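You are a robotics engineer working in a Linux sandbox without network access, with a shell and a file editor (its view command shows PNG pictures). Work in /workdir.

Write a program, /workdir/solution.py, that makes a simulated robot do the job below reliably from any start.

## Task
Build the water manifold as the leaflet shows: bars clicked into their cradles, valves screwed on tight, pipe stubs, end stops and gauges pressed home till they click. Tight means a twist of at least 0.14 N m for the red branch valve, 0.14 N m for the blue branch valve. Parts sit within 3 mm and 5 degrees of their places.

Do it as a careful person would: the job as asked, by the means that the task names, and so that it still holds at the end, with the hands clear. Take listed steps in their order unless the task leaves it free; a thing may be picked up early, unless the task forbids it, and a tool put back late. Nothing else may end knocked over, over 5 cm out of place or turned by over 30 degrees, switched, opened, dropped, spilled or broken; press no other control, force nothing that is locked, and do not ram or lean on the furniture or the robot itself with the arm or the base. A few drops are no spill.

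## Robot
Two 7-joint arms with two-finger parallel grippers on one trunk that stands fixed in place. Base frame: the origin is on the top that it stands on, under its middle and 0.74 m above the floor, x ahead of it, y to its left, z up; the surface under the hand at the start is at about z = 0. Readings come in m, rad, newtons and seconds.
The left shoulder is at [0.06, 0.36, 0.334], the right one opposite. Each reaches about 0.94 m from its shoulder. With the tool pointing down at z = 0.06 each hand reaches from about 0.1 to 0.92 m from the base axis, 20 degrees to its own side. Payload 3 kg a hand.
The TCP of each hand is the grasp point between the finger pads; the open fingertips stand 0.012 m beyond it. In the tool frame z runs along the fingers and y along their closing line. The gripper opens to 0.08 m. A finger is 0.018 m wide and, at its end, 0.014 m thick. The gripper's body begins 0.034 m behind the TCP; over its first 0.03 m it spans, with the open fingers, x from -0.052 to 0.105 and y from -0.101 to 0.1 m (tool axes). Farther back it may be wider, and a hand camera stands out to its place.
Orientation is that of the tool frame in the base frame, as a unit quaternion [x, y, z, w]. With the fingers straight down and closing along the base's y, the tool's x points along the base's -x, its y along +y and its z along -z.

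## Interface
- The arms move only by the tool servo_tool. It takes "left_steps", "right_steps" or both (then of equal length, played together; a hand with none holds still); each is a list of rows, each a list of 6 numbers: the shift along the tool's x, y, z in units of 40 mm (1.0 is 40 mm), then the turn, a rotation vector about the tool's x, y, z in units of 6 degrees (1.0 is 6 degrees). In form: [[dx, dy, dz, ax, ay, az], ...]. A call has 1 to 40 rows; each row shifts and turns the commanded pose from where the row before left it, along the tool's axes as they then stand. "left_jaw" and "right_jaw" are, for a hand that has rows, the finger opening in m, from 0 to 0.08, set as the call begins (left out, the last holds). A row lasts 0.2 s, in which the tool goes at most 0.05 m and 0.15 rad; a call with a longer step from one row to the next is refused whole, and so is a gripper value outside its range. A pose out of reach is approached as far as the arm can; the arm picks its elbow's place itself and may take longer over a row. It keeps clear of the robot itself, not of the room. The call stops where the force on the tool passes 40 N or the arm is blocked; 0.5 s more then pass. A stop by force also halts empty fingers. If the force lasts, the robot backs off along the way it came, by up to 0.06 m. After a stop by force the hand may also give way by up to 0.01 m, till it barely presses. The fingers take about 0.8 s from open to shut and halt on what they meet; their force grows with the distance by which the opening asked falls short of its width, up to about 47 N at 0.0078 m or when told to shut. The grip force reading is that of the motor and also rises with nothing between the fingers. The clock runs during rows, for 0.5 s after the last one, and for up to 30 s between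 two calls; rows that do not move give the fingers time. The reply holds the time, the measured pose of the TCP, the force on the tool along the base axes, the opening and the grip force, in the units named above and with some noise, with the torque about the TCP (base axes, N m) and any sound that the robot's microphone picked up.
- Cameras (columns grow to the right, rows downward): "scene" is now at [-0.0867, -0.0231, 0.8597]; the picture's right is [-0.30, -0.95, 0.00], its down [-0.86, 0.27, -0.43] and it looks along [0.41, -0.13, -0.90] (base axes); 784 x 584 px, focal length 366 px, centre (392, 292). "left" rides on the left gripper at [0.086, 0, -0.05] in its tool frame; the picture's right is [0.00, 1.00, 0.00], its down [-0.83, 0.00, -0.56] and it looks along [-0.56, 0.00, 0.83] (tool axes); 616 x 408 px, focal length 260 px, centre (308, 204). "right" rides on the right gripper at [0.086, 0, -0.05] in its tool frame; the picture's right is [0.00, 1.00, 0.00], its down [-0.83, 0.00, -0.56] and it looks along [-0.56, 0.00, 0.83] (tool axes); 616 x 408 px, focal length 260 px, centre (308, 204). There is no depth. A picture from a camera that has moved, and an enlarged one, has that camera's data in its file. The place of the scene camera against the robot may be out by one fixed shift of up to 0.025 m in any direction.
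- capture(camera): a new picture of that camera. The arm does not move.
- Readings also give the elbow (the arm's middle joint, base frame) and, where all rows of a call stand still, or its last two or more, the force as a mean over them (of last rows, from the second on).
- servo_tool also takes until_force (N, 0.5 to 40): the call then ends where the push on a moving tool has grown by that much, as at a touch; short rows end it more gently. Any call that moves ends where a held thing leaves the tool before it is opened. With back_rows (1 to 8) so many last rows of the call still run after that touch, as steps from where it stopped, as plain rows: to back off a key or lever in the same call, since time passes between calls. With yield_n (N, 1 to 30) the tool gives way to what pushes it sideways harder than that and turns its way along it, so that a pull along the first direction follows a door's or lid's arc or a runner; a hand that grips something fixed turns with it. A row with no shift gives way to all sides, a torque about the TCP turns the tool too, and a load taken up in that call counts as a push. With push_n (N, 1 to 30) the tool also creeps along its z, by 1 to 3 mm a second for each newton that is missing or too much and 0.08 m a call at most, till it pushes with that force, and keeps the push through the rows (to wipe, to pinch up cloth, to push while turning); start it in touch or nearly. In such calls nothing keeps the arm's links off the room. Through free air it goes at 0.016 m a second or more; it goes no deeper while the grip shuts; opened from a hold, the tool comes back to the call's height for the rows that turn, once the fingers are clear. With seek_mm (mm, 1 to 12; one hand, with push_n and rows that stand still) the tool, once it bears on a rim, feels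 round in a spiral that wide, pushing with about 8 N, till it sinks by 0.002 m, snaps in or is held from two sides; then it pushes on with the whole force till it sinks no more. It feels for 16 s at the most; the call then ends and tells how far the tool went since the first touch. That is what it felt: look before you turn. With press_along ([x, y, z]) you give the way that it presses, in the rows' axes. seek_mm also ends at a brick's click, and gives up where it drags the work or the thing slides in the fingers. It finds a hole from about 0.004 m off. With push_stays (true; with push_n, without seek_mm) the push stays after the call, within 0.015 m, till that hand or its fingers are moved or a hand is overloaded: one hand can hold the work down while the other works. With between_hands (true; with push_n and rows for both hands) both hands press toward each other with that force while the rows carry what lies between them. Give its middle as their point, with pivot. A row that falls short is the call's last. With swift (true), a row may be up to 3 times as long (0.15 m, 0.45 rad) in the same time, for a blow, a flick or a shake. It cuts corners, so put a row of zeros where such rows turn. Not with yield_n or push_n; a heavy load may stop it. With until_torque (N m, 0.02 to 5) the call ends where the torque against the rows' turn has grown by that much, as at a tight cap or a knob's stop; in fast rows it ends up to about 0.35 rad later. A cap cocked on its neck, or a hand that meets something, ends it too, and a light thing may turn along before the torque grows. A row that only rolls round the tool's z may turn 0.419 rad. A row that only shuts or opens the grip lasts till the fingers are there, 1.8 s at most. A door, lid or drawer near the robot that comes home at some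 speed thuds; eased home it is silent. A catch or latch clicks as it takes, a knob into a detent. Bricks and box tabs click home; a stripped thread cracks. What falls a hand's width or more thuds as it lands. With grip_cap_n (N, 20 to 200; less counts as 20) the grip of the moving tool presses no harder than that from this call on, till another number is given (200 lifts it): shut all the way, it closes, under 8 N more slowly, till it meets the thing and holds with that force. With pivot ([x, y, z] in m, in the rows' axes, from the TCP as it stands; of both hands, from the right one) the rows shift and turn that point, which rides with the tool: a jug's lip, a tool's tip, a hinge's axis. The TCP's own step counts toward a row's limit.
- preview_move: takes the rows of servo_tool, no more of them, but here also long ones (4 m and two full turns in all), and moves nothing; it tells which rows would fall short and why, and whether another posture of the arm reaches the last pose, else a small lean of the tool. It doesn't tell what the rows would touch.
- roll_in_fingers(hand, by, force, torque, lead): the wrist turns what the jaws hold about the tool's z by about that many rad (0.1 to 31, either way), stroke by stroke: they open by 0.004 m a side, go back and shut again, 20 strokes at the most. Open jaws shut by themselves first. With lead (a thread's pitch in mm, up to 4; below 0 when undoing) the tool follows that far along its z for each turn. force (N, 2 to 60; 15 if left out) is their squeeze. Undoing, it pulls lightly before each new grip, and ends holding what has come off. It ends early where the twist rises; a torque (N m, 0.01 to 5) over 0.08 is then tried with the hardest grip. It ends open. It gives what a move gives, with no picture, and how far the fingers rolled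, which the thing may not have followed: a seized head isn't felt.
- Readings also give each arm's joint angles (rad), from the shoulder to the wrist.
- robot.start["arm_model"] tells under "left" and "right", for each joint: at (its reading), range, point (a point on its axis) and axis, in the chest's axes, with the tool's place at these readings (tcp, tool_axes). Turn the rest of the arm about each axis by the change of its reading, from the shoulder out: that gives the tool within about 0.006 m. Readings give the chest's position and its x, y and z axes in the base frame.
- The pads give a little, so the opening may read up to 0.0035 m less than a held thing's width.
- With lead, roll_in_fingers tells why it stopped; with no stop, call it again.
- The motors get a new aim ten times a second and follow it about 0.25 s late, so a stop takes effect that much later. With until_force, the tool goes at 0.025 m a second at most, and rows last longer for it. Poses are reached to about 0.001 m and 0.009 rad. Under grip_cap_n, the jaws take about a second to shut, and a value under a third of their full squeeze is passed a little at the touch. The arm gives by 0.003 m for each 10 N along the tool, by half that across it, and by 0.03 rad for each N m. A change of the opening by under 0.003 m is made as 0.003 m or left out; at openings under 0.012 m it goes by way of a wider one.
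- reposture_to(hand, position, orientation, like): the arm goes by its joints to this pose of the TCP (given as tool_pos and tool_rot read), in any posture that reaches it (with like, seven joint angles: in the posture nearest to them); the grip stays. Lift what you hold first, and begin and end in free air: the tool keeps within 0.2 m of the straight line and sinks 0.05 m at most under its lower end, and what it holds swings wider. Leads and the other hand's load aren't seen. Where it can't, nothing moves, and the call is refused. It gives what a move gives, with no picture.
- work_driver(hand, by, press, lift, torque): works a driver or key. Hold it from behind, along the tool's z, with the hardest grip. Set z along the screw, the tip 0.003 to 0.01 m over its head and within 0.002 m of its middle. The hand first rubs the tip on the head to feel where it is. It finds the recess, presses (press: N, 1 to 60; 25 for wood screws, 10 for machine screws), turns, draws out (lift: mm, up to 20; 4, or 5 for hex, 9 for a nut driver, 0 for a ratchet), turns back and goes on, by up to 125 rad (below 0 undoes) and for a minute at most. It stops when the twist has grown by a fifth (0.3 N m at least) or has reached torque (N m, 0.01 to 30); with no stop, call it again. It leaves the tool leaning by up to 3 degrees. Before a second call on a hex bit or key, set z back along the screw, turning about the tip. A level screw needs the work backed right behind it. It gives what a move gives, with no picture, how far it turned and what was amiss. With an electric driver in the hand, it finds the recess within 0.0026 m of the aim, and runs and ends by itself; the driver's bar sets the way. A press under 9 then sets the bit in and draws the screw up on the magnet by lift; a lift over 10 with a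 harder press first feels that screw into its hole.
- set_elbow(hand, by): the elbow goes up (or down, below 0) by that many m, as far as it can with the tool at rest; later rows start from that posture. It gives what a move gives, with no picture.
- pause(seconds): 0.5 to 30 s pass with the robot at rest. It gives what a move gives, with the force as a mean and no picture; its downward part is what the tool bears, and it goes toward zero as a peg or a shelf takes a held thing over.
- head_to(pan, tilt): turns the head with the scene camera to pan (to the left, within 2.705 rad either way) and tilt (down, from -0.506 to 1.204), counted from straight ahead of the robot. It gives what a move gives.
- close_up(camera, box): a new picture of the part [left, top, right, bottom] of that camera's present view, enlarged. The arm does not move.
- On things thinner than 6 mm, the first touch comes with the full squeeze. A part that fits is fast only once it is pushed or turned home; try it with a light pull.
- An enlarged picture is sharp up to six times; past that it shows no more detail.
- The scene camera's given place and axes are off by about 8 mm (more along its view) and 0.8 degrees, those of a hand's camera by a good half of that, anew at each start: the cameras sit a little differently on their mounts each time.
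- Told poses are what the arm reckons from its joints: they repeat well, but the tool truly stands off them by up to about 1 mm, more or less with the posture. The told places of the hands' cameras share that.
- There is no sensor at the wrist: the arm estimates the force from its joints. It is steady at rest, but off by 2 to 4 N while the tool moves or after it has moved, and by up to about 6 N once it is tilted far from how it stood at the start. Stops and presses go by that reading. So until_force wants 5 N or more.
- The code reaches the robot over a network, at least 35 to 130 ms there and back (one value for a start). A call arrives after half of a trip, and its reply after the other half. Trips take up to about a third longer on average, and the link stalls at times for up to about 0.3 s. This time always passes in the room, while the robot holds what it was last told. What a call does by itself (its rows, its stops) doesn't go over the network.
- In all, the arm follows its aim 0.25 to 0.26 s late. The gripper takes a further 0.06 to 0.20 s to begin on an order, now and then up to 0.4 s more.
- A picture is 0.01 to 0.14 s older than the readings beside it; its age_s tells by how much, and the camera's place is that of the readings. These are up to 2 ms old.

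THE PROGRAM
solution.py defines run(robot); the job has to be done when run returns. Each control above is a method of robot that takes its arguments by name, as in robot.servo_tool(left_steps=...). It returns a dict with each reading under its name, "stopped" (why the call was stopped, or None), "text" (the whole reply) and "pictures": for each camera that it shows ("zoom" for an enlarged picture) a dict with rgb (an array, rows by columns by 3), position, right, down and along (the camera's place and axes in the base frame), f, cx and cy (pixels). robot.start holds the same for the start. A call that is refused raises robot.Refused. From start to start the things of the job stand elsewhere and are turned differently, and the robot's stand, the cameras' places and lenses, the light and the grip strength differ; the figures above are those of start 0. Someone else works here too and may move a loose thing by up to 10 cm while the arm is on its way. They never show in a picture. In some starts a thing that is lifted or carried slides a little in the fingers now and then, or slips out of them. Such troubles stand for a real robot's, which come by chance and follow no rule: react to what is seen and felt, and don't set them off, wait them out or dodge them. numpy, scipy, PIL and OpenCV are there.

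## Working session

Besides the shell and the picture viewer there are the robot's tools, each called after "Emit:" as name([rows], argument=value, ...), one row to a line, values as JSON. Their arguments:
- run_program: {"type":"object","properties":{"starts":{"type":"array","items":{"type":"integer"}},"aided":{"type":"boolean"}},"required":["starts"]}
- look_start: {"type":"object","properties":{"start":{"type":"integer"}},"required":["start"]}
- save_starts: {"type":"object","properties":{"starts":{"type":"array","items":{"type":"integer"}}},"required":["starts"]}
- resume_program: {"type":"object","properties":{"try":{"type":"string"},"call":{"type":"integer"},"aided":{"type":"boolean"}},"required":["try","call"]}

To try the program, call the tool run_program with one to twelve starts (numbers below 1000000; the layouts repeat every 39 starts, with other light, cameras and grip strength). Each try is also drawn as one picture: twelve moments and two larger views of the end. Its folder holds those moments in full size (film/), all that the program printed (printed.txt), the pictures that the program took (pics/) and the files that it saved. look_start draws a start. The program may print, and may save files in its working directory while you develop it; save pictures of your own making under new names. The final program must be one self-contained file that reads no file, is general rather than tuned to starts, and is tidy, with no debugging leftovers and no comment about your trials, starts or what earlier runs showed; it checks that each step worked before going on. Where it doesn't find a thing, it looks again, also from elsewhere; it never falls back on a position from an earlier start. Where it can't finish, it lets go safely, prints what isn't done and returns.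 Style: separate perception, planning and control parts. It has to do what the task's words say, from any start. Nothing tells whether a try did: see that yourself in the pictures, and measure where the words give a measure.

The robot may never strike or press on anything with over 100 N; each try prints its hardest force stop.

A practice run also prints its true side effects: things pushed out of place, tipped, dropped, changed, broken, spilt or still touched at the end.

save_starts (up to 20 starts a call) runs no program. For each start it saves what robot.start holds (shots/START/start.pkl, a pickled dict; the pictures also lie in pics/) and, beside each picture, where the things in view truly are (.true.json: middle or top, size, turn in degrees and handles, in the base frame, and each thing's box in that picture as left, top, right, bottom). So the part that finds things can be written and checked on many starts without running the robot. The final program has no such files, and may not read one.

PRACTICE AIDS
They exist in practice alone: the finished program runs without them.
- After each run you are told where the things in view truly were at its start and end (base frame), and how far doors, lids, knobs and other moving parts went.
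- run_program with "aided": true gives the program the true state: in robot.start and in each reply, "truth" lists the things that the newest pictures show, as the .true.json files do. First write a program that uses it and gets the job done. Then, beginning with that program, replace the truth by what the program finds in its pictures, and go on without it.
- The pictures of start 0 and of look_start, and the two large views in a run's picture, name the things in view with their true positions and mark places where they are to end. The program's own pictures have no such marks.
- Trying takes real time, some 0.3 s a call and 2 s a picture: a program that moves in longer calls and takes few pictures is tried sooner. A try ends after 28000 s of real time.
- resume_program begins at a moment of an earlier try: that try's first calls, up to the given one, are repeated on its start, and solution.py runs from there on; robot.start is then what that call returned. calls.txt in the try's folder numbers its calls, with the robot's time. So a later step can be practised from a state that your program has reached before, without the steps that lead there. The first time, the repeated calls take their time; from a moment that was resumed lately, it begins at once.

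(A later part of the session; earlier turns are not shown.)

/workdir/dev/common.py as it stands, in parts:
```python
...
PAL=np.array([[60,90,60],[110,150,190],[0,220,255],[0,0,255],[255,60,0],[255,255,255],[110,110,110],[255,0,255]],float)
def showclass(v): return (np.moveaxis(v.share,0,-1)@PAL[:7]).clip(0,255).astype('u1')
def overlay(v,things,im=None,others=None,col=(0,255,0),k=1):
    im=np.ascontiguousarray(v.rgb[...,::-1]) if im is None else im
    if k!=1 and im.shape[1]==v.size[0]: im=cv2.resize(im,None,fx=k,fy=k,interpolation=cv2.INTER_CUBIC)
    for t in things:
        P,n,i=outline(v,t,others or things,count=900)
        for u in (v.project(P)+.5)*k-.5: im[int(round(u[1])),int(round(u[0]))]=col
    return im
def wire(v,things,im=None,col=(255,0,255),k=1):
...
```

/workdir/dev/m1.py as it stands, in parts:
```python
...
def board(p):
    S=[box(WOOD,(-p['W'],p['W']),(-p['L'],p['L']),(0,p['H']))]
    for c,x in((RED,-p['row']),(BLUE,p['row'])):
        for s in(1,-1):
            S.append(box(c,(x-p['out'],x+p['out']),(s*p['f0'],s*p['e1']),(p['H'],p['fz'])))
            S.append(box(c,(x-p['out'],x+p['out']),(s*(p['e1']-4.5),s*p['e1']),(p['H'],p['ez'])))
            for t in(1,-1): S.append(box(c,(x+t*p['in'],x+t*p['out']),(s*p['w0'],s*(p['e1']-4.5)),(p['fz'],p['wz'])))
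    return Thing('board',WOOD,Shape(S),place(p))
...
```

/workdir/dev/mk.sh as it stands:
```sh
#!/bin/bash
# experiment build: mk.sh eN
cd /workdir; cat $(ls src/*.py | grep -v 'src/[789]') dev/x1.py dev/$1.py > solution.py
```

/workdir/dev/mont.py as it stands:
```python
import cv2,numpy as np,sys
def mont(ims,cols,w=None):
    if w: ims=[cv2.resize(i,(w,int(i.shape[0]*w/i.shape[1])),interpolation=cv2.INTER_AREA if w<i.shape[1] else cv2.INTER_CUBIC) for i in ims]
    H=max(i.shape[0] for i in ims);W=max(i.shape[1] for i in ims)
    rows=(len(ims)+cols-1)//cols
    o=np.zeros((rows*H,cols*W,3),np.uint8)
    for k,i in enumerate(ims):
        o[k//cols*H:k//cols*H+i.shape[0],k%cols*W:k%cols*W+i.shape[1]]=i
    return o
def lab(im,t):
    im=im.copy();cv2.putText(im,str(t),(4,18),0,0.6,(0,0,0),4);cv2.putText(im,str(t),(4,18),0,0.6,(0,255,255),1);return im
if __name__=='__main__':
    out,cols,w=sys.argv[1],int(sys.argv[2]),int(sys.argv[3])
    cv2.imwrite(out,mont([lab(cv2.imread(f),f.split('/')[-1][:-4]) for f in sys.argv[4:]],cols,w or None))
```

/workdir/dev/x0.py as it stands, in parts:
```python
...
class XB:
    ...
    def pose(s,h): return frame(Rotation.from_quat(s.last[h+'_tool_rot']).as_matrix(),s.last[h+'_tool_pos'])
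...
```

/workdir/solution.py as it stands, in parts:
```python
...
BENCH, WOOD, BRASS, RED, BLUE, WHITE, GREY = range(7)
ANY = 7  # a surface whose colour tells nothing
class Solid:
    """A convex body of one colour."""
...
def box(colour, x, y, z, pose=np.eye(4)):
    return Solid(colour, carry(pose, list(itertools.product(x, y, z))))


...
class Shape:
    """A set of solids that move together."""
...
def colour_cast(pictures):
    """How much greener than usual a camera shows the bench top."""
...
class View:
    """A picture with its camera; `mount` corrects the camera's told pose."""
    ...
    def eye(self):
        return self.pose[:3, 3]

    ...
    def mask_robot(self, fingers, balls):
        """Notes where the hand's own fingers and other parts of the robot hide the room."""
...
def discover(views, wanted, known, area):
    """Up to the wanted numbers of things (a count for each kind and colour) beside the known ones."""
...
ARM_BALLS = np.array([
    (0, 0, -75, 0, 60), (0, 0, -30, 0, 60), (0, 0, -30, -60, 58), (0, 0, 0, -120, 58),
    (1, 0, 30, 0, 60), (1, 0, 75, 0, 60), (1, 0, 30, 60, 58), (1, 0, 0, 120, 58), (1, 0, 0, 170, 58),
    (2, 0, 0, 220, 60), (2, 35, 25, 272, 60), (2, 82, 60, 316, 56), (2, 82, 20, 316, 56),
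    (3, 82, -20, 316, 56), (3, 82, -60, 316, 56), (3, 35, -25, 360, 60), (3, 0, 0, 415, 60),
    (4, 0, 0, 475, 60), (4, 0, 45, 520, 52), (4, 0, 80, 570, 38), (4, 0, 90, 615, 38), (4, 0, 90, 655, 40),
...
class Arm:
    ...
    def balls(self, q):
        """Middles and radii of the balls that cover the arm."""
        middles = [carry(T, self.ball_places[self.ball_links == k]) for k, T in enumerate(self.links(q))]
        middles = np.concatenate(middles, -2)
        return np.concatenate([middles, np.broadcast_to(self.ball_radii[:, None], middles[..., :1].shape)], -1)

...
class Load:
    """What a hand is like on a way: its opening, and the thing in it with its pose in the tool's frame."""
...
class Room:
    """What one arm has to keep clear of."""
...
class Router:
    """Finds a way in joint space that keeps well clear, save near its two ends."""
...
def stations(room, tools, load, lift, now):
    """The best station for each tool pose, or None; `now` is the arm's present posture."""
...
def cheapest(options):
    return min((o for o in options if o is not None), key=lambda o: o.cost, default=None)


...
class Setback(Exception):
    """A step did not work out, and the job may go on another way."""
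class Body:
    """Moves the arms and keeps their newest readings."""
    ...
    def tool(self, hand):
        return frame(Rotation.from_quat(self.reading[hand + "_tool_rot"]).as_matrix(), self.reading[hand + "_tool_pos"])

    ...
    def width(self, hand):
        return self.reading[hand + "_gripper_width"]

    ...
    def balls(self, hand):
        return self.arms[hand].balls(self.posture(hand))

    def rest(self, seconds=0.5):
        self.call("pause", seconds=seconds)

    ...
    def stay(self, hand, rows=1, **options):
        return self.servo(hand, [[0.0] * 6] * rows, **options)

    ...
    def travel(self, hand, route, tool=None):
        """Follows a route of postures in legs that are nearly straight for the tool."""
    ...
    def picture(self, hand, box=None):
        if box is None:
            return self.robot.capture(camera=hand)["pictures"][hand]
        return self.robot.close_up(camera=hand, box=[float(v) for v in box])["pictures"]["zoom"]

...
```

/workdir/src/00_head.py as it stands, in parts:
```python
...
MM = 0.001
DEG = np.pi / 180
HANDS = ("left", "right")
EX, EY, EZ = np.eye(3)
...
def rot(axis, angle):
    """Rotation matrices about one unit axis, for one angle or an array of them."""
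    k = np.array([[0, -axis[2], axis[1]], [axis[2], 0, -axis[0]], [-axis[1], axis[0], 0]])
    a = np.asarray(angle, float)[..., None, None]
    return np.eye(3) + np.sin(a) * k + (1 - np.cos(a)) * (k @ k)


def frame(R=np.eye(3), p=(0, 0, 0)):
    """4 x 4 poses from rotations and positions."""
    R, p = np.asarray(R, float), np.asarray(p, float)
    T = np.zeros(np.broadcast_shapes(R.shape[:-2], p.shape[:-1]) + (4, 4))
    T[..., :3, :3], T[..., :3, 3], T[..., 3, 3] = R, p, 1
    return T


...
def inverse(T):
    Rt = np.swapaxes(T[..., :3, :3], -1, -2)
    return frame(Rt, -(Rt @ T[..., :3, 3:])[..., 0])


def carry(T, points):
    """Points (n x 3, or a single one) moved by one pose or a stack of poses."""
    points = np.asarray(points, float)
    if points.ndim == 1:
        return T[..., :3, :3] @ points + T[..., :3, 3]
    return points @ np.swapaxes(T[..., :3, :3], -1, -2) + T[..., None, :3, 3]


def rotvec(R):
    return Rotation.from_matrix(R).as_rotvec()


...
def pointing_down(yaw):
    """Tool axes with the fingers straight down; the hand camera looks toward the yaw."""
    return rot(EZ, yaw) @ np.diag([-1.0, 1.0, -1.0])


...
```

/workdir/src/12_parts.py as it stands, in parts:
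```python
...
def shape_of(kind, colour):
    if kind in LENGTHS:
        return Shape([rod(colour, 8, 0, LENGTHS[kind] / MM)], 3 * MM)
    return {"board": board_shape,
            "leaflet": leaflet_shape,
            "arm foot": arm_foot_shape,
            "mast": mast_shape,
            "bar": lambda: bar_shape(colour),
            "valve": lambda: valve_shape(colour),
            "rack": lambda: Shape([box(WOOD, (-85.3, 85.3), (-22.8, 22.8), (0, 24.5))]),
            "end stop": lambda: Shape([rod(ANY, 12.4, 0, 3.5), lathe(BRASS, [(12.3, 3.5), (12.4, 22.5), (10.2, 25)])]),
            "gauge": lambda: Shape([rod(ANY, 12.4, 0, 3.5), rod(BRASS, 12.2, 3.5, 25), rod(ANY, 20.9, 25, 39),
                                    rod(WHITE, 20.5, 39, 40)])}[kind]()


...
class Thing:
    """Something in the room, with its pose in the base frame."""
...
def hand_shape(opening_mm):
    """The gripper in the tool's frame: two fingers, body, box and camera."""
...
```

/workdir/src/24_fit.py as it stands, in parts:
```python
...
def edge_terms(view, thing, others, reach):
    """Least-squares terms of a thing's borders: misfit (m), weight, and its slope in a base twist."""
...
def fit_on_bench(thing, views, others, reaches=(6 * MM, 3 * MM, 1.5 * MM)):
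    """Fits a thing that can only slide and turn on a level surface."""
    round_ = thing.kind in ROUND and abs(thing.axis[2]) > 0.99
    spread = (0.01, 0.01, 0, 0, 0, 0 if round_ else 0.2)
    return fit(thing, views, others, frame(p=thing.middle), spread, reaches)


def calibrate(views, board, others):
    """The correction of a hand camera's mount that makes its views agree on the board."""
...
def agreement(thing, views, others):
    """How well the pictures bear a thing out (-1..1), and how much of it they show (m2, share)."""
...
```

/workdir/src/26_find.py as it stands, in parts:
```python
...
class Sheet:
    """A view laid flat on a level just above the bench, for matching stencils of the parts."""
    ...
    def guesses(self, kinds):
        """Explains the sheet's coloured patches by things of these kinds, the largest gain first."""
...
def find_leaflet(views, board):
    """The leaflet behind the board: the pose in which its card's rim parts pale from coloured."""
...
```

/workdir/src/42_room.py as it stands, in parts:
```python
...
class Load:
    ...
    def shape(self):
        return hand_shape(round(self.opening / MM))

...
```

View /workdir/v/a.png

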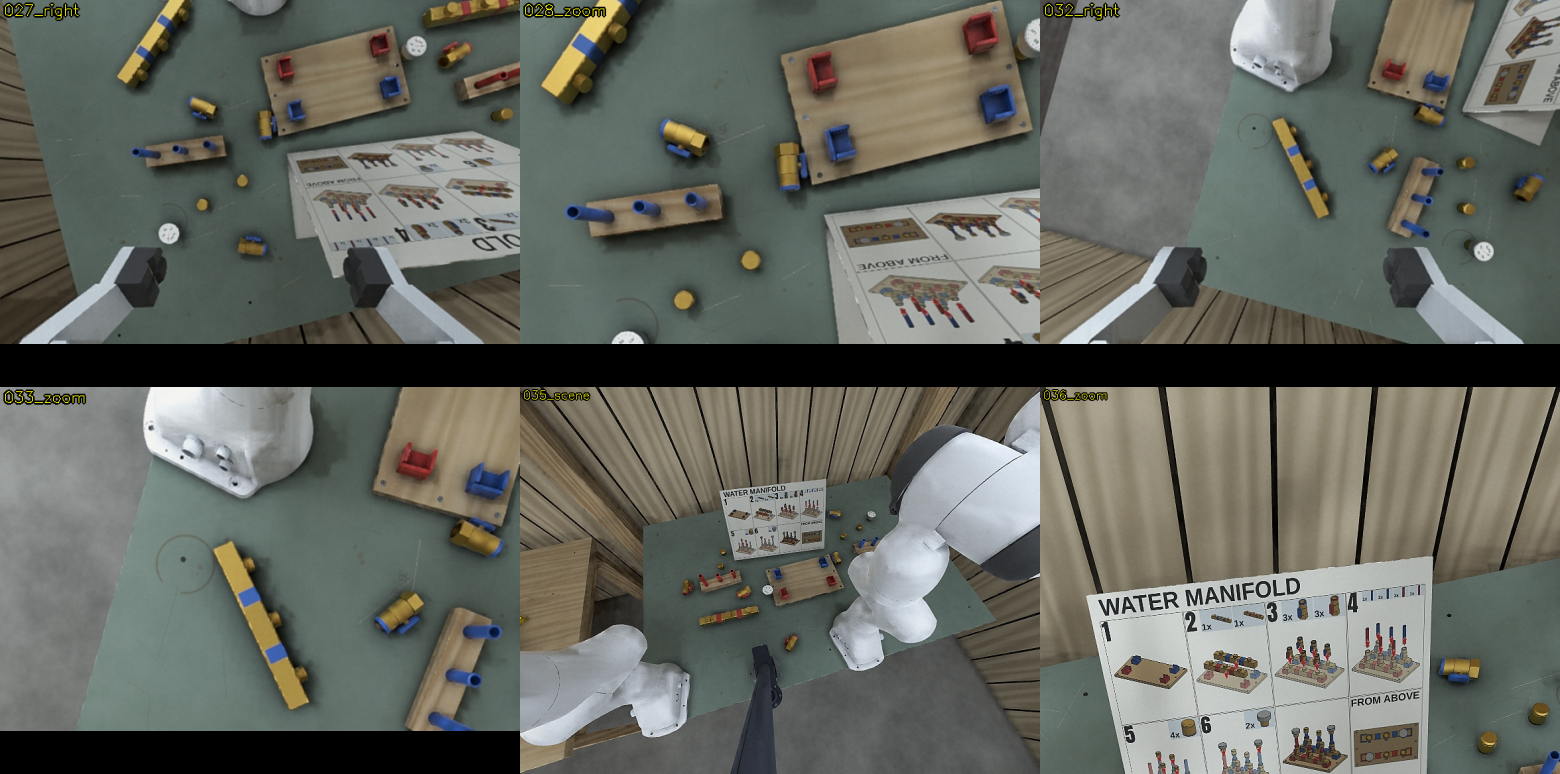

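```bash
cd /workdir && cat > src/30_scene.py <<'E'


# ======================================================================================
# Perception: what is known of the room
# ======================================================================================

class Camera:
    """A hand camera: its place on the tool, and what has been learnt of its mount and colours."""

    def __init__(self, picture, tool):
        self.on_tool = inverse(tool) @ View(picture).told
        self.mount, self.cast = np.eye(4), 0.0

    def view(self, shot):
        view = View(shot.picture, self.mount, self.cast)
        fingers = hand_shape(round(shot.opening / MM)).solids[:4]
        view.mask_robot([carry(view.told @ inverse(self.on_tool), f.corners) for f in fingers], shot.balls)
        return view

    def overhead(self, place, yaws):
        """Tool poses that hold the camera at a place, looking straight down."""
        return frame(rot(EZ, yaws) @ np.diag([1.0, -1.0, -1.0]), place) @ inverse(self.on_tool)

    def aimed(self, target, distance, yaws):
        """Tool poses with the fingers straight down and a target in the middle of the picture."""
        return frame(pointing_down(yaws), target) @ frame(p=-carry(self.on_tool, distance * EZ))


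@dataclass
class Shot:
    """A picture, with the opening of its hand and the balls that cover the arms."""
    picture: dict
    opening: float
    balls: np.ndarray


class Scene:
    """The things in the room: fixed ones, loose ones, and those mounted on the board."""

    def __init__(self, feet):
        self.fixed = [Thing("mast", ANY, np.eye(4))] + [Thing("arm foot", ANY, frame(p=foot)) for foot in feet]
        self.unseen = [Thing(kind, ANY, np.eye(4)) for kind in ("clutter", "back of the bench")]
        self.board, self.loose, self.mounted = None, [], []
        self.bench = np.array([(-0.06, -0.42), (0.8, 0.42)])

    @property
    def things(self):
        return self.fixed + self.mounted + self.loose

    def set_board(self, board):
        self.board = board
        self.fixed.append(board)
        self.bench = board.pose[:2, 3] + np.array([(-0.375, -0.675), (0.515, 0.675)])

    def set_leaflet(self, leaflet):
        self.fixed.append(leaflet)
        self.unseen = [t for t in self.unseen if t.kind == "clutter"]
E
python3 - <<'E'
s=open('/workdir/src/12_parts.py').read()
s=s.replace('''            "mast": mast_shape,
''','''            "mast": mast_shape,
            "clutter": lambda: Shape([box(ANY, (-60, 840), (-950, 950), (105, 110))], 25 * MM),
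            "back of the bench": lambda: Shape([Solid(ANY, [(x, y, z) for y in (-620, 620) for x, z in
                                                            ((500, 110), (590, 275), (840, 275))])], 25 * MM),
''')
open('/workdir/src/12_parts.py','w').write(s)
E
cat > src/62_pilot.py <<'E'


# ======================================================================================
# Control: getting about and looking round
# ======================================================================================

PARKED = np.array([-0.9, -0.9, 0.0, 2.5, 0.0, 1.5, 0.0])
ALL_ROUND = np.arange(24) * 15 * DEG


def other(hand):
    return HANDS[hand == "left"]


class Pilot:
    """Takes the hands to places along free ways, one at a time, and looks from there."""

    def __init__(self, body):
        self.body = body
        self.scene = Scene([arm.foot for arm in body.arms.values()])
        self.cameras = {h: Camera(body.reading["pictures"][h], body.tool(h)) for h in HANDS}

    def room(self, hand, other_posture=None):
        arms = self.body.arms
        posture = self.body.posture(other(hand)) if other_posture is None else other_posture
        return Room(arms[hand], self.scene.things + self.scene.unseen, arms[other(hand)].balls(posture), self.scene.bench)

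    def move(self, hand, posture, tool=None, load=None):
        load = load or Load(self.body.width(hand))
        route = Router(self.room(hand), load, self.body.posture(hand), posture).route()
        if route is None:
            raise Setback(f"the {hand} arm has no free way")
        self.body.travel(hand, route, tool)

    def park(self, hand):
        if np.abs(self.body.posture(hand) - PARKED).max() > 0.2:
            self.move(hand, PARKED)

    def go(self, station, load=None):
        self.park(other(station.hand))
        self.move(station.hand, station.posture, station.hover, load)

    def shoot(self, hand, box=None):
        body = self.body
        own = body.balls(hand)[:len(ARM_BALLS)]
        return Shot(body.picture(hand, box), body.width(hand), np.concatenate([own, body.balls(other(hand))]))

    def shoot_from(self, hand, tools):
        """Pictures from the handiest of some tool poses; none if the hand can get to none."""
        load = Load(self.body.width(hand))
        station = cheapest(stations(self.room(hand, PARKED), tools, load, 0.0, self.body.posture(hand)))
        if station is None:
            return []
        try:
            self.go(station)
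        except Setback:
            return []
        self.body.rest()
        return [self.shoot(hand)]

    def shoot_over(self, hand, x, y, height=0.45):
        return self.shoot_from(hand, self.cameras[hand].overhead((x, y, height), ALL_ROUND))

    def find_board(self):
        """Looks down on the middle of the bench till the board is seen."""
        for hand, x, y in (("left", 0.33, 0.0), ("left", 0.3, 0.2), ("right", 0.3, -0.2), ("right", 0.4, 0.0)):
            camera = self.cameras[hand]
            for shot in self.shoot_over(hand, x, y, 0.5):
                camera.cast = colour_cast([shot.picture])
                found = discover([camera.view(shot)], {("board", WOOD): 1}, self.scene.fixed, ((0.05, -0.6), (0.6, 0.6)))
                if found:
                    return found[0]
        raise Setback("the board is nowhere to be seen")

    def sweep(self, hand):
        """Pictures of one hand's half of the bench, and of the board from all sides."""
        side, camera, middle = self.body.arms[hand].side, self.cameras[hand], self.scene.board.middle
        places = [(0.2, middle[1] + side * 0.12), (0.42, middle[1] + side * 0.12), (0.52, middle[1] + side * 0.42),
                  (0.27, middle[1] + side * 0.45)] + [(0.08, side * 0.62)] * int(side * middle[1] > -0.15)
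        wide = [shot for x, y in places for shot in self.shoot_over(hand, x, y)]
        near = [shot for yaw in ALL_ROUND[3::6] for shot in
                self.shoot_from(hand, camera.aimed(middle, 0.27, yaw + np.array([0, -20, 20]) * DEG))]
        return wide, near
E
cat > dev/e7.py <<'E'
def run(robot):
    t0=time.time();b=Body(robot);p=Pilot(b);start={k:v for k,v in robot.start.items() if k!='pictures'}
    p.scene.set_board(p.find_board());out={}
    for h in HANDS: out[h]=p.sweep(h)
    b.stay('right',jaw=0.0);g=b.reading['right_gripper_force']
    dump={h:[[(dict(s.picture,rgb=cv2.imencode('.png',s.picture['rgb'])[1]),s.opening,s.balls) for s in l] for l in out[h]] for h in HANDS}
    pickle.dump(dict(shots=dump,start=start,board=p.scene.board.pose,on_tool={h:c.on_tool for h,c in p.cameras.items()}),open('survey.pkl','wb'))
    print([len(l) for h in HANDS for l in out[h]],p.scene.board.pose[:2,3].round(3),'grip',g,round(time.time()-t0))
E
python3 - <<'E'
s=open('/workdir/src/00_head.py').read()
print(s.count('pointing_down'))
E
dev/mk.sh e7; python3 -c "
import runpy;g=runpy.run_path('solution.py');import pickle,numpy as np
st=pickle.load(open('shots/0/start.pkl','rb'))
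class R: start=st
b=g['Body'](R());p=g['Pilot'](b);print(p.cameras['left'].on_tool.round(3))
for h in ('left','right'):
  r=p.room(h,g['PARKED']);print(len(r.points))
  for pl in ((.33,0,.5),(.2,.1,.45),(.52,.42,.45),(.27,.36,.45),(.08,.62,.45)):
    pl=np.array(pl)*(1,b.arms[h].side,1)
    s=g['cheapest'](g['stations'](r,p.cameras[h].overhead(pl,g['ALL_ROUND']),g['Load'](.08),0.,b.posture(h)));print(pl,s and (s.posture.round(2),round(s.cost,2)))
  print([g['cheapest'](g['stations'](r,p.cameras[h].aimed((.31,0,.017),.27,y+np.array([0,.3])),g['Load'](.08),0.,b.posture(h))) is not None for y in g['ALL_ROUND'][3::6]], p.cameras[h].aimed((.31,0,.017),.27,0.)[:3,3])
"
```

```text
1
[[ 0.001 -0.827 -0.562  0.085]
 [ 1.     0.002 -0.    -0.   ]
 [ 0.001 -0.562  0.827 -0.05 ]
 [ 0.     0.     0.     1.   ]]
19558
[0.33 0.   0.5 ] (array([0.84, 0.19, 0.05, 1.58, 0.05, 1.96, 0.11]), np.float64(0.11))
[0.2  0.1  0.45] (array([ 0.95, -0.27,  0.11,  2.25,  0.03,  1.75, -0.01]), np.float64(0.11))
[0.52 0.42 0.45] (array([ 0.23, -0.11, -0.06,  2.15, -0.55,  1.41, -0.96]), np.float64(0.19))
[0.27 0.36 0.45] (array([ 0.15, -0.55, -0.03,  2.5 , -0.09,  1.78, -0.13]), np.float64(0.14))
[0.08 0.62 0.45] None
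[True, True, True, True] [0.24323683 0.0003476  0.1904113 ]
19558
[ 0.33 -0.    0.5 ] (array([0.86, 0.2 , 0.03, 1.58, 0.06, 1.96, 0.11]), np.float64(0.19))
[ 0.2  -0.1   0.45] (array([ 0.75, -0.38,  0.03,  2.37,  0.3 ,  1.67,  0.47]), np.float64(0.16))
[ 0.52 -0.42  0.45] (array([ 0.15, -0.11,  0.02,  2.15, -0.54,  1.41, -0.96]), np.float64(0.17))
[ 0.27 -0.36  0.45] (array([ 0.14, -0.55, -0.02,  2.5 , -0.09,  1.78, -0.13]), np.float64(0.1))
[ 0.08 -0.62  0.45] None
[True, True, True, True] [2.45044374e-01 1.51316557e-04 1.89548122e-01]
```

Emit:
run_program(starts=[0,1,2,3,4,5])

```text
start 0: the program ran to its end; ended at 88 s after 67 calls; force stops 0; side effects: none; picture: runs/024_start0/film.png
truly, at the start (base frame, m): hot manifold bar middle [0.15, 0.171, 0.02], turned -107.0 degrees; red branch valve middle [0.371, 0.022, 0.014], turned -170.0 degrees; long red pipe stub middle [0.374, 0.219, 0.055], turned -76.0 degrees; pressure gauge middle [0.522, -0.159, 0.02], turned -81.0 degrees; red branch valve middle [0.259, 0.068, 0.029], turned -90.0 degrees; short red pipe stub middle [0.388, 0.16, 0.04], turned -76.0 degrees; end stop middle [0.476, 0.183, 0.013], turned -71.0 degrees; red branch valve middle [0.334, 0.294, 0.014], turned -5.0 degrees; short red pipe stub middle [0.402, 0.102, 0.04], turned -76.0 degrees; end stop middle [0.592, 0.208, 0.013], turned -99.0 degrees; cold manifold bar middle [0.302, -0.477, 0.02], turned -72.0 degrees; blue branch valve middle [0.143, -0.232, 0.014], turned -10.0 degrees; short blue pipe stub middle [0.423, -0.42, 0.04], turned -92.0 degrees; end stop middle [0.498, -0.392, 0.013], turned -95.0 degrees; blue branch valve middle [0.587, -0.538, 0.014], turned 129.0 degrees; short blue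 pipe stub middle [0.422, -0.48, 0.04], turned -92.0 degrees
truly, at the end (base frame, m): hot manifold bar middle [0.15, 0.171, 0.02], turned -107.0 degrees; red branch valve middle [0.371, 0.022, 0.014], turned -170.0 degrees; long red pipe stub middle [0.374, 0.219, 0.055], turned -76.0 degrees; pressure gauge middle [0.522, -0.159, 0.02], turned -81.0 degrees; red branch valve middle [0.259, 0.068, 0.029], turned -90.0 degrees; short red pipe stub middle [0.388, 0.16, 0.04], turned -76.0 degrees; end stop middle [0.476, 0.183, 0.013], turned -71.0 degrees; red branch valve middle [0.334, 0.294, 0.014], turned -5.0 degrees; short red pipe stub middle [0.402, 0.102, 0.04], turned -76.0 degrees; end stop middle [0.592, 0.208, 0.013], turned -99.0 degrees; cold manifold bar middle [0.302, -0.477, 0.02], turned -72.0 degrees; blue branch valve middle [0.143, -0.232, 0.014], turned -10.0 degrees; short blue pipe stub middle [0.423, -0.42, 0.04], turned -92.0 degrees; end stop middle [0.498, -0.392, 0.013], turned -95.0 degrees; blue branch valve middle [0.587, -0.538, 0.014], turned 129.0 degrees; short blue pipe stub middle [0.422, -0.48, 0.04], turned -92.0 degrees
[4, 4, 5, 4] [ 0.324 -0.151] grip 36.1 67

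start 1: the program ran to its end; ended at 85 s after 62 calls; force stops 0; side effects: none; picture: runs/024_start1/film.png
truly, at the start (base frame, m): hot manifold bar middle [0.201, 0.101, 0.02], turned -70.0 degrees; red branch valve middle [0.451, -0.119, 0.014], turned -170.0 degrees; long red pipe stub middle [0.417, 0.123, 0.055], turned -88.0 degrees; pressure gauge middle [0.473, -0.224, 0.02], turned -148.0 degrees; red branch valve middle [0.332, 0.077, 0.029], turned -80.0 degrees; short red pipe stub middle [0.419, 0.063, 0.04], turned -88.0 degrees; end stop middle [0.53, 0.004, 0.013], turned -111.0 degrees; red branch valve middle [0.686, 0.063, 0.014], turned 63.0 degrees; short red pipe stub middle [0.421, 0.003, 0.04], turned -88.0 degrees; end stop middle [0.53, 0.146, 0.013], turned -115.0 degrees; cold manifold bar middle [0.111, -0.482, 0.014], turned -173.0 degrees; blue branch valve middle [0.439, -0.374, 0.014], turned 72.0 degrees; short blue pipe stub middle [0.34, -0.445, 0.04], turned -97.0 degrees; end stop middle [0.436, -0.455, 0.013], turned -71.0 degrees; blue branch valve middle [0.478, -0.615, 0.014], turned 142.0 degrees; short blue pipe stub middle [0.333, -0.504, 0.04], turned -97.0 degrees
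truly, at the end (base frame, m): hot manifold bar middle [0.201, 0.101, 0.02], turned -70.0 degrees; red branch valve middle [0.451, -0.119, 0.014], turned -170.0 degrees; long red pipe stub middle [0.417, 0.123, 0.055], turned -88.0 degrees; pressure gauge middle [0.473, -0.224, 0.02], turned -148.0 degrees; red branch valve middle [0.332, 0.077, 0.029], turned -80.0 degrees; short red pipe stub middle [0.419, 0.063, 0.04], turned -88.0 degrees; end stop middle [0.53, 0.004, 0.013], turned -111.0 degrees; red branch valve middle [0.686, 0.063, 0.014], turned 63.0 degrees; short red pipe stub middle [0.421, 0.003, 0.04], turned -88.0 degrees; end stop middle [0.53, 0.146, 0.013], turned -115.0 degrees; cold manifold bar middle [0.111, -0.482, 0.014], turned -173.0 degrees; blue branch valve middle [0.439, -0.374, 0.014], turned 72.0 degrees; short blue pipe stub middle [0.34, -0.445, 0.04], turned -97.0 degrees; end stop middle [0.436, -0.455, 0.013], turned -71.0 degrees; blue branch valve middle [0.478, -0.615, 0.014], turned 142.0 degrees; short blue pipe stub middle [0.333, -0.504, 0.04], turned -97.0 degrees
[4, 3, 5, 3] [ 0.316 -0.246] grip 27.5 69

start 2: the program ran to its end; ended at 101 s after 71 calls; force stops 0; side effects: none; picture: runs/024_start2/film.png
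truly, at the start (base frame, m): hot manifold bar middle [0.168, 0.195, 0.02], turned -89.0 degrees; red branch valve middle [0.156, -0.076, 0.014], turned 15.0 degrees; long red pipe stub middle [0.374, 0.237, 0.055], turned -85.0 degrees; pressure gauge middle [0.472, -0.025, 0.02], turned -126.0 degrees; red branch valve middle [0.255, 0.134, 0.029], turned -68.0 degrees; short red pipe stub middle [0.379, 0.177, 0.04], turned -85.0 degrees; end stop middle [0.454, 0.154, 0.013], turned -61.0 degrees; red branch valve middle [0.185, 0.371, 0.014], turned 91.0 degrees; short red pipe stub middle [0.384, 0.117, 0.04], turned -85.0 degrees; end stop middle [0.477, 0.335, 0.013], turned -83.0 degrees; cold manifold bar middle [0.189, -0.413, 0.014], turned 73.0 degrees; blue branch valve middle [0.472, -0.181, 0.014], turned -88.0 degrees; short blue pipe stub middle [0.396, -0.309, 0.04], turned -98.0 degrees; end stop middle [0.458, -0.243, 0.013], turned -75.0 degrees; blue branch valve middle [0.302, -0.42, 0.014], turned 99.0 degrees; short blue pipe stub middle [0.387, -0.368, 0.04], turned -98.0 degrees
truly, at the end (base frame, m): hot manifold bar middle [0.168, 0.195, 0.02], turned -89.0 degrees; red branch valve middle [0.156, -0.076, 0.014], turned 15.0 degrees; long red pipe stub middle [0.374, 0.237, 0.055], turned -85.0 degrees; pressure gauge middle [0.472, -0.025, 0.02], turned -126.0 degrees; red branch valve middle [0.255, 0.134, 0.029], turned -68.0 degrees; short red pipe stub middle [0.379, 0.177, 0.04], turned -85.0 degrees; end stop middle [0.454, 0.154, 0.013], turned -61.0 degrees; short red pipe stub middle [0.384, 0.117, 0.04], turned -85.0 degrees; end stop middle [0.477, 0.335, 0.013], turned -83.0 degrees; cold manifold bar middle [0.189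, -0.413, 0.014], turned 73.0 degrees; blue branch valve middle [0.472, -0.181, 0.014], turned -88.0 degrees; short blue pipe stub middle [0.396, -0.309, 0.04], turned -98.0 degrees; end stop middle [0.458, -0.243, 0.013], turned -75.0 degrees; blue branch valve middle [0.302, -0.42, 0.014], turned 99.0 degrees; short blue pipe stub middle [0.387, -0.368, 0.04], turned -98.0 degrees; end stop middle [0.594, -0.351, 0.013], turned -102.0 degrees
[5, 4, 5, 4] [ 0.315 -0.093] grip 34.1 80

start 3: the program ran to its end; ended at 83 s after 63 calls; force stops 0; side effects: none; picture: runs/024_start3/film.png
truly, at the start (base frame, m): hot manifold bar middle [0.238, 0.089, 0.02], turned -93.0 degrees; red branch valve middle [0.071, -0.112, 0.014], turned -44.0 degrees; long red pipe stub middle [0.396, 0.157, 0.055], turned -87.0 degrees; pressure gauge middle [0.295, -0.083, 0.02], turned -146.0 degrees; red branch valve middle [0.321, 0.014, 0.014], turned 107.0 degrees; short red pipe stub middle [0.399, 0.098, 0.04], turned -87.0 degrees; end stop middle [0.549, 0.063, 0.013], turned -84.0 degrees; red branch valve middle [0.411, 0.242, 0.014], turned 167.0 degrees; short red pipe stub middle [0.402, 0.038, 0.04], turned -87.0 degrees; end stop middle [0.477, 0.087, 0.013], turned -94.0 degrees; cold manifold bar middle [0.138, -0.609, 0.014], turned 131.0 degrees; blue branch valve middle [0.375, -0.423, 0.014], turned -8.0 degrees; short blue pipe stub middle [0.393, -0.547, 0.04], turned -96.0 degrees; end stop middle [0.48, -0.503, 0.013], turned -59.0 degrees; blue branch valve middle [0.624, -0.517, 0.014], turned 65.0 degrees; short blue pipe stub middle [0.387, -0.607, 0.04], turned -96.0 degrees
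truly, at the end (base frame, m): hot manifold bar middle [0.238, 0.089, 0.02], turned -93.0 degrees; red branch valve middle [0.071, -0.112, 0.014], turned -44.0 degrees; long red pipe stub middle [0.396, 0.157, 0.055], turned -87.0 degrees; pressure gauge middle [0.295, -0.083, 0.02], turned -146.0 degrees; red branch valve middle [0.321, 0.014, 0.014], turned 107.0 degrees; short red pipe stub middle [0.399, 0.098, 0.04], turned -87.0 degrees; end stop middle [0.549, 0.063, 0.013], turned -84.0 degrees; red branch valve middle [0.411, 0.242, 0.014], turned 167.0 degrees; short red pipe stub middle [0.402, 0.038, 0.04], turned -87.0 degrees; end stop middle [0.477, 0.087, 0.013], turned -94.0 degrees; cold manifold bar middle [0.138, -0.609, 0.014], turned 131.0 degrees; blue branch valve middle [0.375, -0.423, 0.014], turned -8.0 degrees; short blue pipe stub middle [0.393, -0.547, 0.04], turned -96.0 degrees; end stop middle [0.48, -0.503, 0.013], turned -59.0 degrees; blue branch valve middle [0.624, -0.517, 0.014], turned 65.0 degrees; short blue pipe stub middle [0.387, -0.607, 0.04], turned -96.0 degrees
[4, 3, 5, 3] [ 0.313 -0.25 ] grip 32.3 63

start 4: the program ran to its end; ended at 89 s after 62 calls; force stops 0; side effects: none; picture: runs/024_start4/film.png
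truly, at the start (base frame, m): red branch valve middle [0.494, 0.451, 0.014], turned 111.0 degrees; long red pipe stub middle [0.424, 0.597, 0.055], turned -90.0 degrees; pressure gauge middle [0.507, 0.298, 0.02], turned 169.0 degrees; red branch valve middle [0.302, 0.515, 0.029], turned -51.0 degrees; short red pipe stub middle [0.424, 0.537, 0.04], turned -90.0 degrees; end stop middle [0.365, 0.617, 0.013], turned -82.0 degrees; red branch valve middle [0.64, 0.615, 0.014], turned -70.0 degrees; short red pipe stub middle [0.424, 0.477, 0.04], turned -90.0 degrees; end stop middle [0.406, 0.685, 0.013], turned -73.0 degrees; cold manifold bar middle [0.154, -0.105, 0.014], turned 93.0 degrees; blue branch valve middle [0.186, 0.091, 0.014], turned 174.0 degrees; short blue pipe stub middle [0.382, -0.02, 0.04], turned -87.0 degrees; end stop middle [0.389, 0.064, 0.013], turned -103.0 degrees; blue branch valve middle [0.452, -0.235, 0.014], turned -72.0 degrees; short blue pipe stub middle [0.384, -0.08, 0.04], turned -87.0 degrees; end stop middle [0.477, -0.07, 0.013], turned -117.0 degrees
truly, at the end (base frame, m): hot manifold bar middle [0.132, 0.554, 0.02], turned -79.0 degrees; long red pipe stub middle [0.424, 0.597, 0.055], turned -90.0 degrees; red branch valve middle [0.302, 0.515, 0.029], turned -51.0 degrees; short red pipe stub middle [0.424, 0.537, 0.04], turned -90.0 degrees; end stop middle [0.365, 0.617, 0.013], turned -82.0 degrees; red branch valve middle [0.64, 0.615, 0.014], turned -70.0 degrees; short red pipe stub middle [0.424, 0.477, 0.04], turned -90.0 degrees; end stop middle [0.406, 0.685, 0.013], turned -73.0 degrees; cold manifold bar middle [0.154, -0.105, 0.014], turned 93.0 degrees; blue branch valve middle [0.186, 0.091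, 0.014], turned 174.0 degrees; short blue pipe stub middle [0.382, -0.02, 0.04], turned -87.0 degrees; end stop middle [0.389, 0.064, 0.013], turned -103.0 degrees; short blue pipe stub middle [0.384, -0.08, 0.04], turned -87.0 degrees; end stop middle [0.477, -0.07, 0.013], turned -117.0 degrees; blue branch valve middle [0.311, -0.094, 0.014], turned 120.0 degrees; long blue pipe stub middle [0.387, -0.14, 0.055], turned -87.0 degrees
[5, 3, 4, 3] [0.309 0.257] grip 25.2 72

start 5: the program ran to its end; ended at 88 s after 67 calls; force stops 0; side effects: none; picture: runs/024_start5/film.png
truly, at the start (base frame, m): hot manifold bar middle [0.195, 0.185, 0.02], turned -107.0 degrees; red branch valve middle [0.191, -0.093, 0.014], turned 34.0 degrees; long red pipe stub middle [0.392, 0.216, 0.055], turned -94.0 degrees; pressure gauge middle [0.511, 0.003, 0.02], turned -68.0 degrees; red branch valve middle [0.285, 0.06, 0.029], turned -77.0 degrees; short red pipe stub middle [0.387, 0.157, 0.04], turned -94.0 degrees; end stop middle [0.449, 0.038, 0.013], turned -81.0 degrees; red branch valve middle [0.583, 0.21, 0.014], turned -37.0 degrees; short red pipe stub middle [0.383, 0.097, 0.04], turned -94.0 degrees; end stop middle [0.441, 0.303, 0.013], turned -69.0 degrees; cold manifold bar middle [0.2, -0.49, 0.014], turned 12.0 degrees; blue branch valve middle [0.256, -0.368, 0.014], turned 155.0 degrees; short blue pipe stub middle [0.388, -0.379, 0.04], turned -89.0 degrees; end stop middle [0.463, -0.402, 0.013], turned -72.0 degrees; blue branch valve middle [0.467, -0.539, 0.014], turned 130.0 degrees; short blue pipe stub middle [0.389, -0.439, 0.04], turned -89.0 degrees
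truly, at the end (base frame, m): hot manifold bar middle [0.195, 0.185, 0.02], turned -107.0 degrees; red branch valve middle [0.191, -0.093, 0.014], turned 34.0 degrees; long red pipe stub middle [0.392, 0.216, 0.055], turned -94.0 degrees; pressure gauge middle [0.511, 0.003, 0.02], turned -68.0 degrees; red branch valve middle [0.285, 0.06, 0.029], turned -77.0 degrees; short red pipe stub middle [0.387, 0.157, 0.04], turned -94.0 degrees; end stop middle [0.449, 0.038, 0.013], turned -81.0 degrees; red branch valve middle [0.583, 0.21, 0.014], turned -37.0 degrees; short red pipe stub middle [0.383, 0.097, 0.04], turned -94.0 degrees; end stop middle [0.441, 0.303, 0.013], turned -69.0 degrees; cold manifold bar middle [0.2, -0.49, 0.014], turned 12.0 degrees; blue branch valve middle [0.256, -0.368, 0.014], turned 155.0 degrees; short blue pipe stub middle [0.388, -0.379, 0.04], turned -89.0 degrees; end stop middle [0.463, -0.402, 0.013], turned -72.0 degrees; blue branch valve middle [0.467, -0.539, 0.014], turned 130.0 degrees; short blue pipe stub middle [0.389, -0.439, 0.04], turned -89.0 degrees
[4, 4, 5, 4] [ 0.313 -0.148] grip 29.5 71
```

```bash
cd /workdir && cat >> dev/common.py <<'E'
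def load_survey(d):
    D=pickle.load(open(d+'/survey.pkl','rb'))
    shots={h:[[Shot(dict(p,rgb=cv2.imdecode(p['rgb'],1)),o,b) for p,o,b in l] for l in D['shots'][h]] for h in HANDS}
    cams={}
    for h in HANDS:
        c=Camera.__new__(Camera);c.on_tool=D['on_tool'][h];c.mount=np.eye(4);c.cast=0.;cams[h]=c
    return D,shots,cams
def truth_of(s):
    out=[]
    for f in glob.glob('/workdir/shots/%d/pics/*.true.json'%(s%39)):
        for t in json.load(open(f))['things']:
            if not any(u['name']==t['name'] and np.linalg.norm(np.subtract(u['centre'],t['centre']))<0.005 for u in out): out.append(t)
    return out
def kind_of(name):
    w=name.split();return {'bar':'bar','valve':'valve','stub':w[0]+' stub','stop':'end stop','gauge':'gauge','holder':'rack'}.get(w[-1])
def draw(things,k=500):
    im=np.zeros((int(.95*k),int(1.9*k),3),'u1');f=lambda p:np.c_[(0.95-p[:,1])*k,(0.82-p[:,0])*k]
    for t in things:
        for s in t.shape.solids:
            cv2.polylines(im,[(cv2.convexHull(f(carry(t.pose,s.corners)).astype('f4'))*16).astype('i4')],True,PAL[s.colour].tolist(),1,cv2.LINE_AA,4)
    return im
E
cat > dev/t_cal.py <<'E'
from common import *
for s in map(int,sys.argv[1:]):
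    D,shots,cams=load_survey('/workdir/runs/024_start%d'%s)
    fixed=Scene([(0.06,.36,0),(0.06,-.36,0)]).fixed
    for h in HANDS:
        t0=time.time();c=cams[h];wide,near=shots[h];c.cast=colour_cast([x.picture for x in wide+near])
        vs=[c.view(x) for x in near+wide];board=Thing('board',WOOD,D['board'].copy())
        c.mount=calibrate(vs,board,fixed)
        res=[]
        for v in vs:
            m,w,_=edge_terms(v,board,fixed,1.5*MM);res.append('%.2f/%.2f'%(np.sqrt((w*m*m).sum()/max(w.sum(),1e-9))*1e3,(w>.25).mean() if len(w) else 0))
        print(s,h,'cast %.3f'%c.cast,(c.mount[:3,3]*1e3).round(1),(rotvec(c.mount[:3,:3])*1e3).round(1),'board',(board.pose[:3,3]*1e3).round(1),(rotvec(board.pose[:3,:3])*1e3).round(1),' '.join(res),round(time.time()-t0,1))
        if h=='left': cv2.imwrite('/workdir/v/a.png',mont([overlay(v,[board]) for v in vs],3,520))
E
python3 dev/t_cal.py 0 1 2 3 4 5
```

```text
0 left cast -0.025 [-4.1 -2.9  1. ] [ 8.  -1.1  1.8] board [ 3.157e+02 -1.500e+02  1.000e-01] [ 0.3 -0.8  0.8] 0.51/0.66 0.47/0.68 0.42/0.68 0.40/0.69 0.57/0.73 0.67/0.77 0.72/0.71 0.58/0.75 0.7
0 right cast -0.038 [ 0.2 -2.7  3.2] [-3.7 -0.7 -3.6] board [ 3.138e+02 -1.493e+02 -3.000e-01] [-1.1 -0.6  2.2] 0.43/0.63 0.46/0.62 0.42/0.72 0.40/0.65 0.58/0.75 0.60/0.79 0.60/0.65 0.57/0.76 0.74/0.62 0.8
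1 left cast -0.010 [-0.2  3.1 -6.1] [0.4 2.  7.5] board [ 316.3 -248.9   -0.4] [ 0.4 -3.4  0.1] 0.44/0.66 0.40/0.74 0.33/0.75 0.57/0.80 0.54/0.89 0.77/0.73 0.59/0.77 0.6
1 right cast -0.026 [ 2.   2.1 10. ] [-4.6 -7.3 -3.8] board [ 3.132e+02 -2.513e+02 -1.000e-01] [-5.7  1.2 -1.8] 0.44/0.60 0.39/0.77 0.37/0.71 0.68/0.70 0.61/0.74 0.53/0.68 0.65/0.65 0.69/0.71 0.6
2 left cast 0.012 [-2.6 -0.   1. ] [-8.5 -3.3  1.3] board [314.1 -99.8  -0.5] [ 1.3 -2.   2.3] 0.38/0.66 0.44/0.69 0.44/0.63 0.46/0.46 0.76/0.74 0.70/0.77 1.04/0.45 0.84/0.59 0.00/0.00 0.6
2 right cast -0.003 [-3.5 -2.6  4.9] [-10.2   0.9   8.6] board [ 3.153e+02 -1.009e+02 -1.000e-01] [-4.4 -2.  -0.4] 0.33/0.71 0.49/0.60 0.43/0.63 0.43/0.70 0.61/0.83 0.68/0.79 0.93/0.44 0.70/0.81 0.69/0.82 0.7
3 left cast -0.011 [ 0.  -0.1 -4.2] [-3.6  6.   0.3] board [ 315.5 -250.2   -1. ] [ 1.5 -2.5 -1.8] 0.42/0.70 0.38/0.73 0.42/0.64 0.60/0.76 0.58/0.80 0.85/0.61 0.64/0.71 0.5
3 right cast 0.015 [ 2.3 -4.3  5.3] [-9.3  0.5 -5.3] board [ 314.3 -248.7   -2.1] [-2.9 -0.  -1.3] 0.45/0.60 0.40/0.69 0.43/0.57 0.62/0.74 0.65/0.78 1.02/0.40 0.62/0.77 0.87/0.58 0.6
4 left cast 0.069 [ 2.  -6.3 -1.8] [-1.5 -0.1 -2. ] board [314.7 249.4   1. ] [ 2.3  0.5 -1.9] 0.43/0.58 0.56/0.37 0.64/0.28 0.72/0.64 0.62/0.74 1.08/0.29 0.88/0.55 0.88/0.50 0.5
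4 right cast -0.009 [-0.4  2.1 -7.6] [ 5.  -7.3 -9.8] board [315.6 249.7  -1.3] [-1.1 -1.4  1. ] 0.37/0.75 0.43/0.68 0.45/0.68 0.59/0.85 0.57/0.85 1.02/0.40 0.75/0.54 0.5
5 left cast 0.004 [-4.3  0.2 -2.4] [-4.5  8.1 -3.6] board [ 314.4 -151.2   -1. ] [ 3.4 -0.9  0.5] 0.53/0.57 0.48/0.61 0.43/0.63 0.46/0.58 0.66/0.70 0.68/0.73 0.83/0.57 0.67/0.68 0.7
5 right cast -0.010 [0.4 1.  2.6] [-3.3  3.2 -3.6] board [ 3.161e+02 -1.490e+02 -1.000e-01] [-1.6  1.1  1.8] 0.42/0.68 0.44/0.63 0.39/0.78 0.37/0.70 0.57/0.78 0.65/0.84 0.71/0.60 0.55/0.75 0.89/0.64 0.6
```

View /workdir/v/a.png

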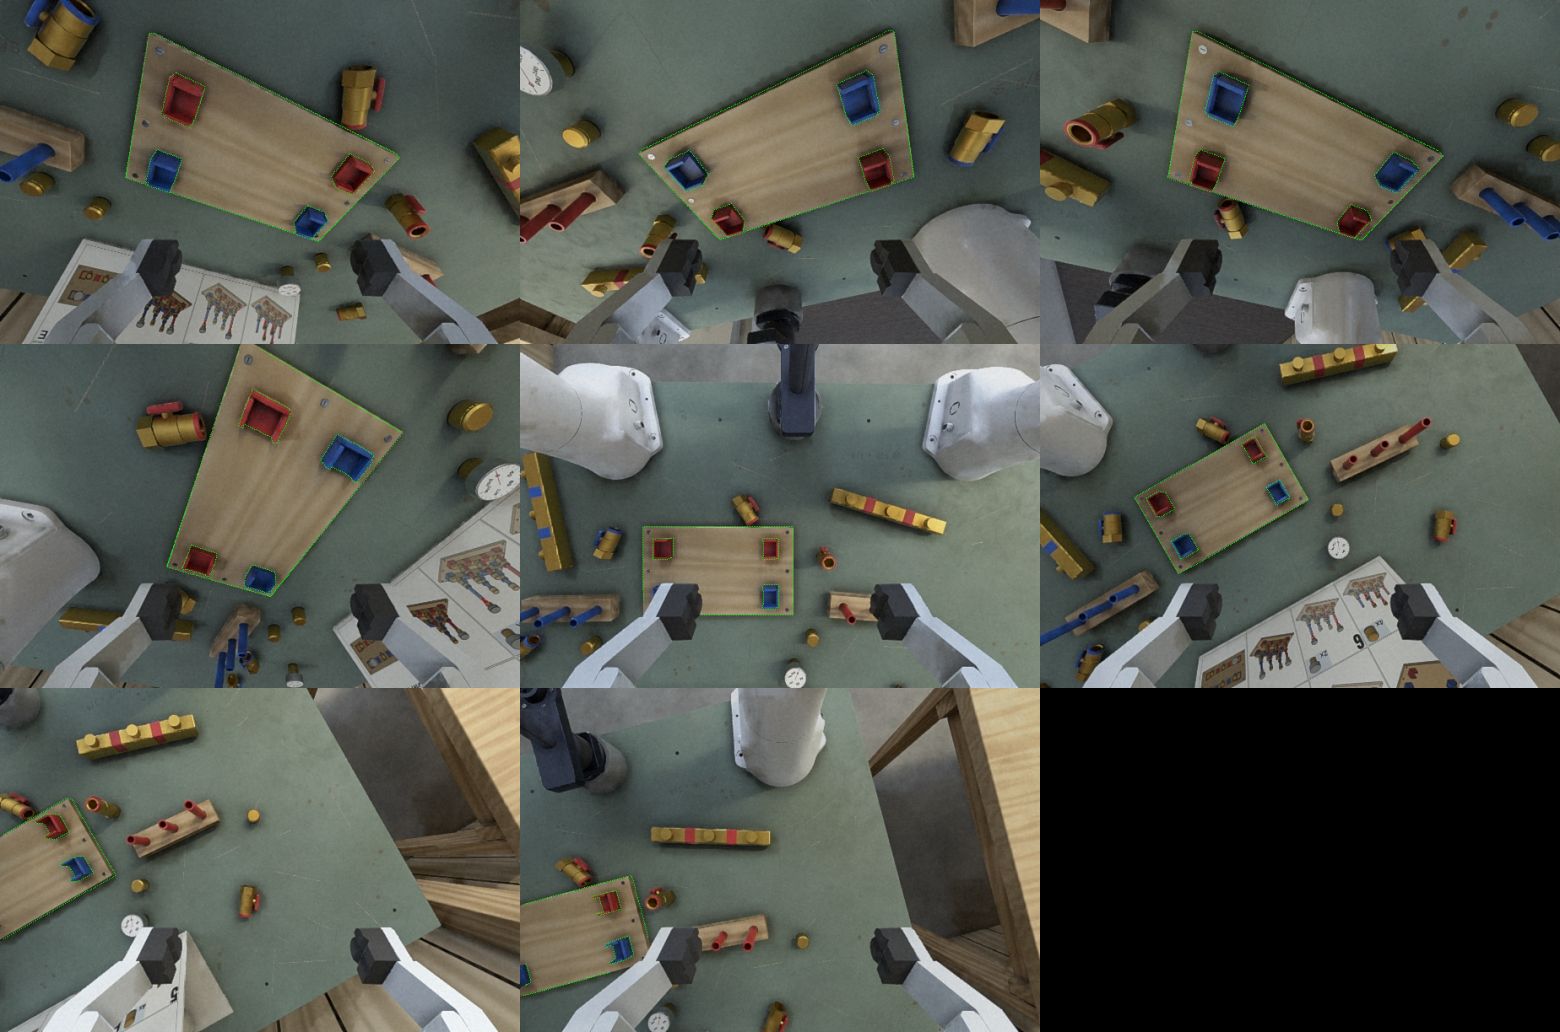

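```bash
cd /workdir && cat > dev/t_rack.py <<'E'
from common import *
s=int(sys.argv[1]);D,shots,cams=load_survey('/workdir/runs/024_start%d'%s)
sc=Scene([(0.06,.36,0),(0.06,-.36,0)]);W=[]
for h in HANDS:
    c=cams[h];wide,near=shots[h];c.cast=colour_cast([x.picture for x in wide+near])
    vs=[c.view(x) for x in near+wide];board=Thing('board',WOOD,D['board'].copy())
    c.mount=calibrate(vs,board,sc.fixed);W+=vs[len(near):]
sc.set_board(board);sc.set_leaflet(find_leaflet(W,board))
ims=[]
for v in W:
    g=Sheet(v,sc.bench,sc.fixed).guesses([('rack',WOOD)])
    for t in g: fit_on_bench(t,[v],sc.fixed)
    print([(t.middle[:2].round(3),np.round(agreement(t,[v],sc.fixed),2)) for t in g])
    ims.append(wire(v,g,showclass(v)))
cv2.imwrite('/workdir/v/a.png',mont(ims,3,520))
E
python3 dev/t_rack.py 5
```

```text
[(array([ 0.39 , -0.441]), array([0.55, 0.02, 1.  ]))]
[(array([ 0.389, -0.44 ]), array([0.55, 0.02, 1.  ])), (array([0.387, 0.157]), array([0.78, 0.01, 1.  ]))]
[(array([0.387, 0.155]), array([0.73, 0.01, 1.  ]))]
[(array([0.388, 0.155]), array([0.76, 0.01, 0.79]))]
[(array([0.39 , 0.159]), array([0.67, 0.02, 0.97]))]
[(array([ 0.39 , -0.438]), array([0.71, 0.01, 1.  ])), (array([0.388, 0.16 ]), array([0.66, 0.02, 1.  ]))]
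[(array([ 0.389, -0.439]), array([0.69, 0.01, 1.  ]))]
[(array([ 0.391, -0.438]), array([0.68, 0.01, 1.  ]))]
[(array([ 0.391, -0.438]), array([0.75, 0.02, 1.  ]))]
```

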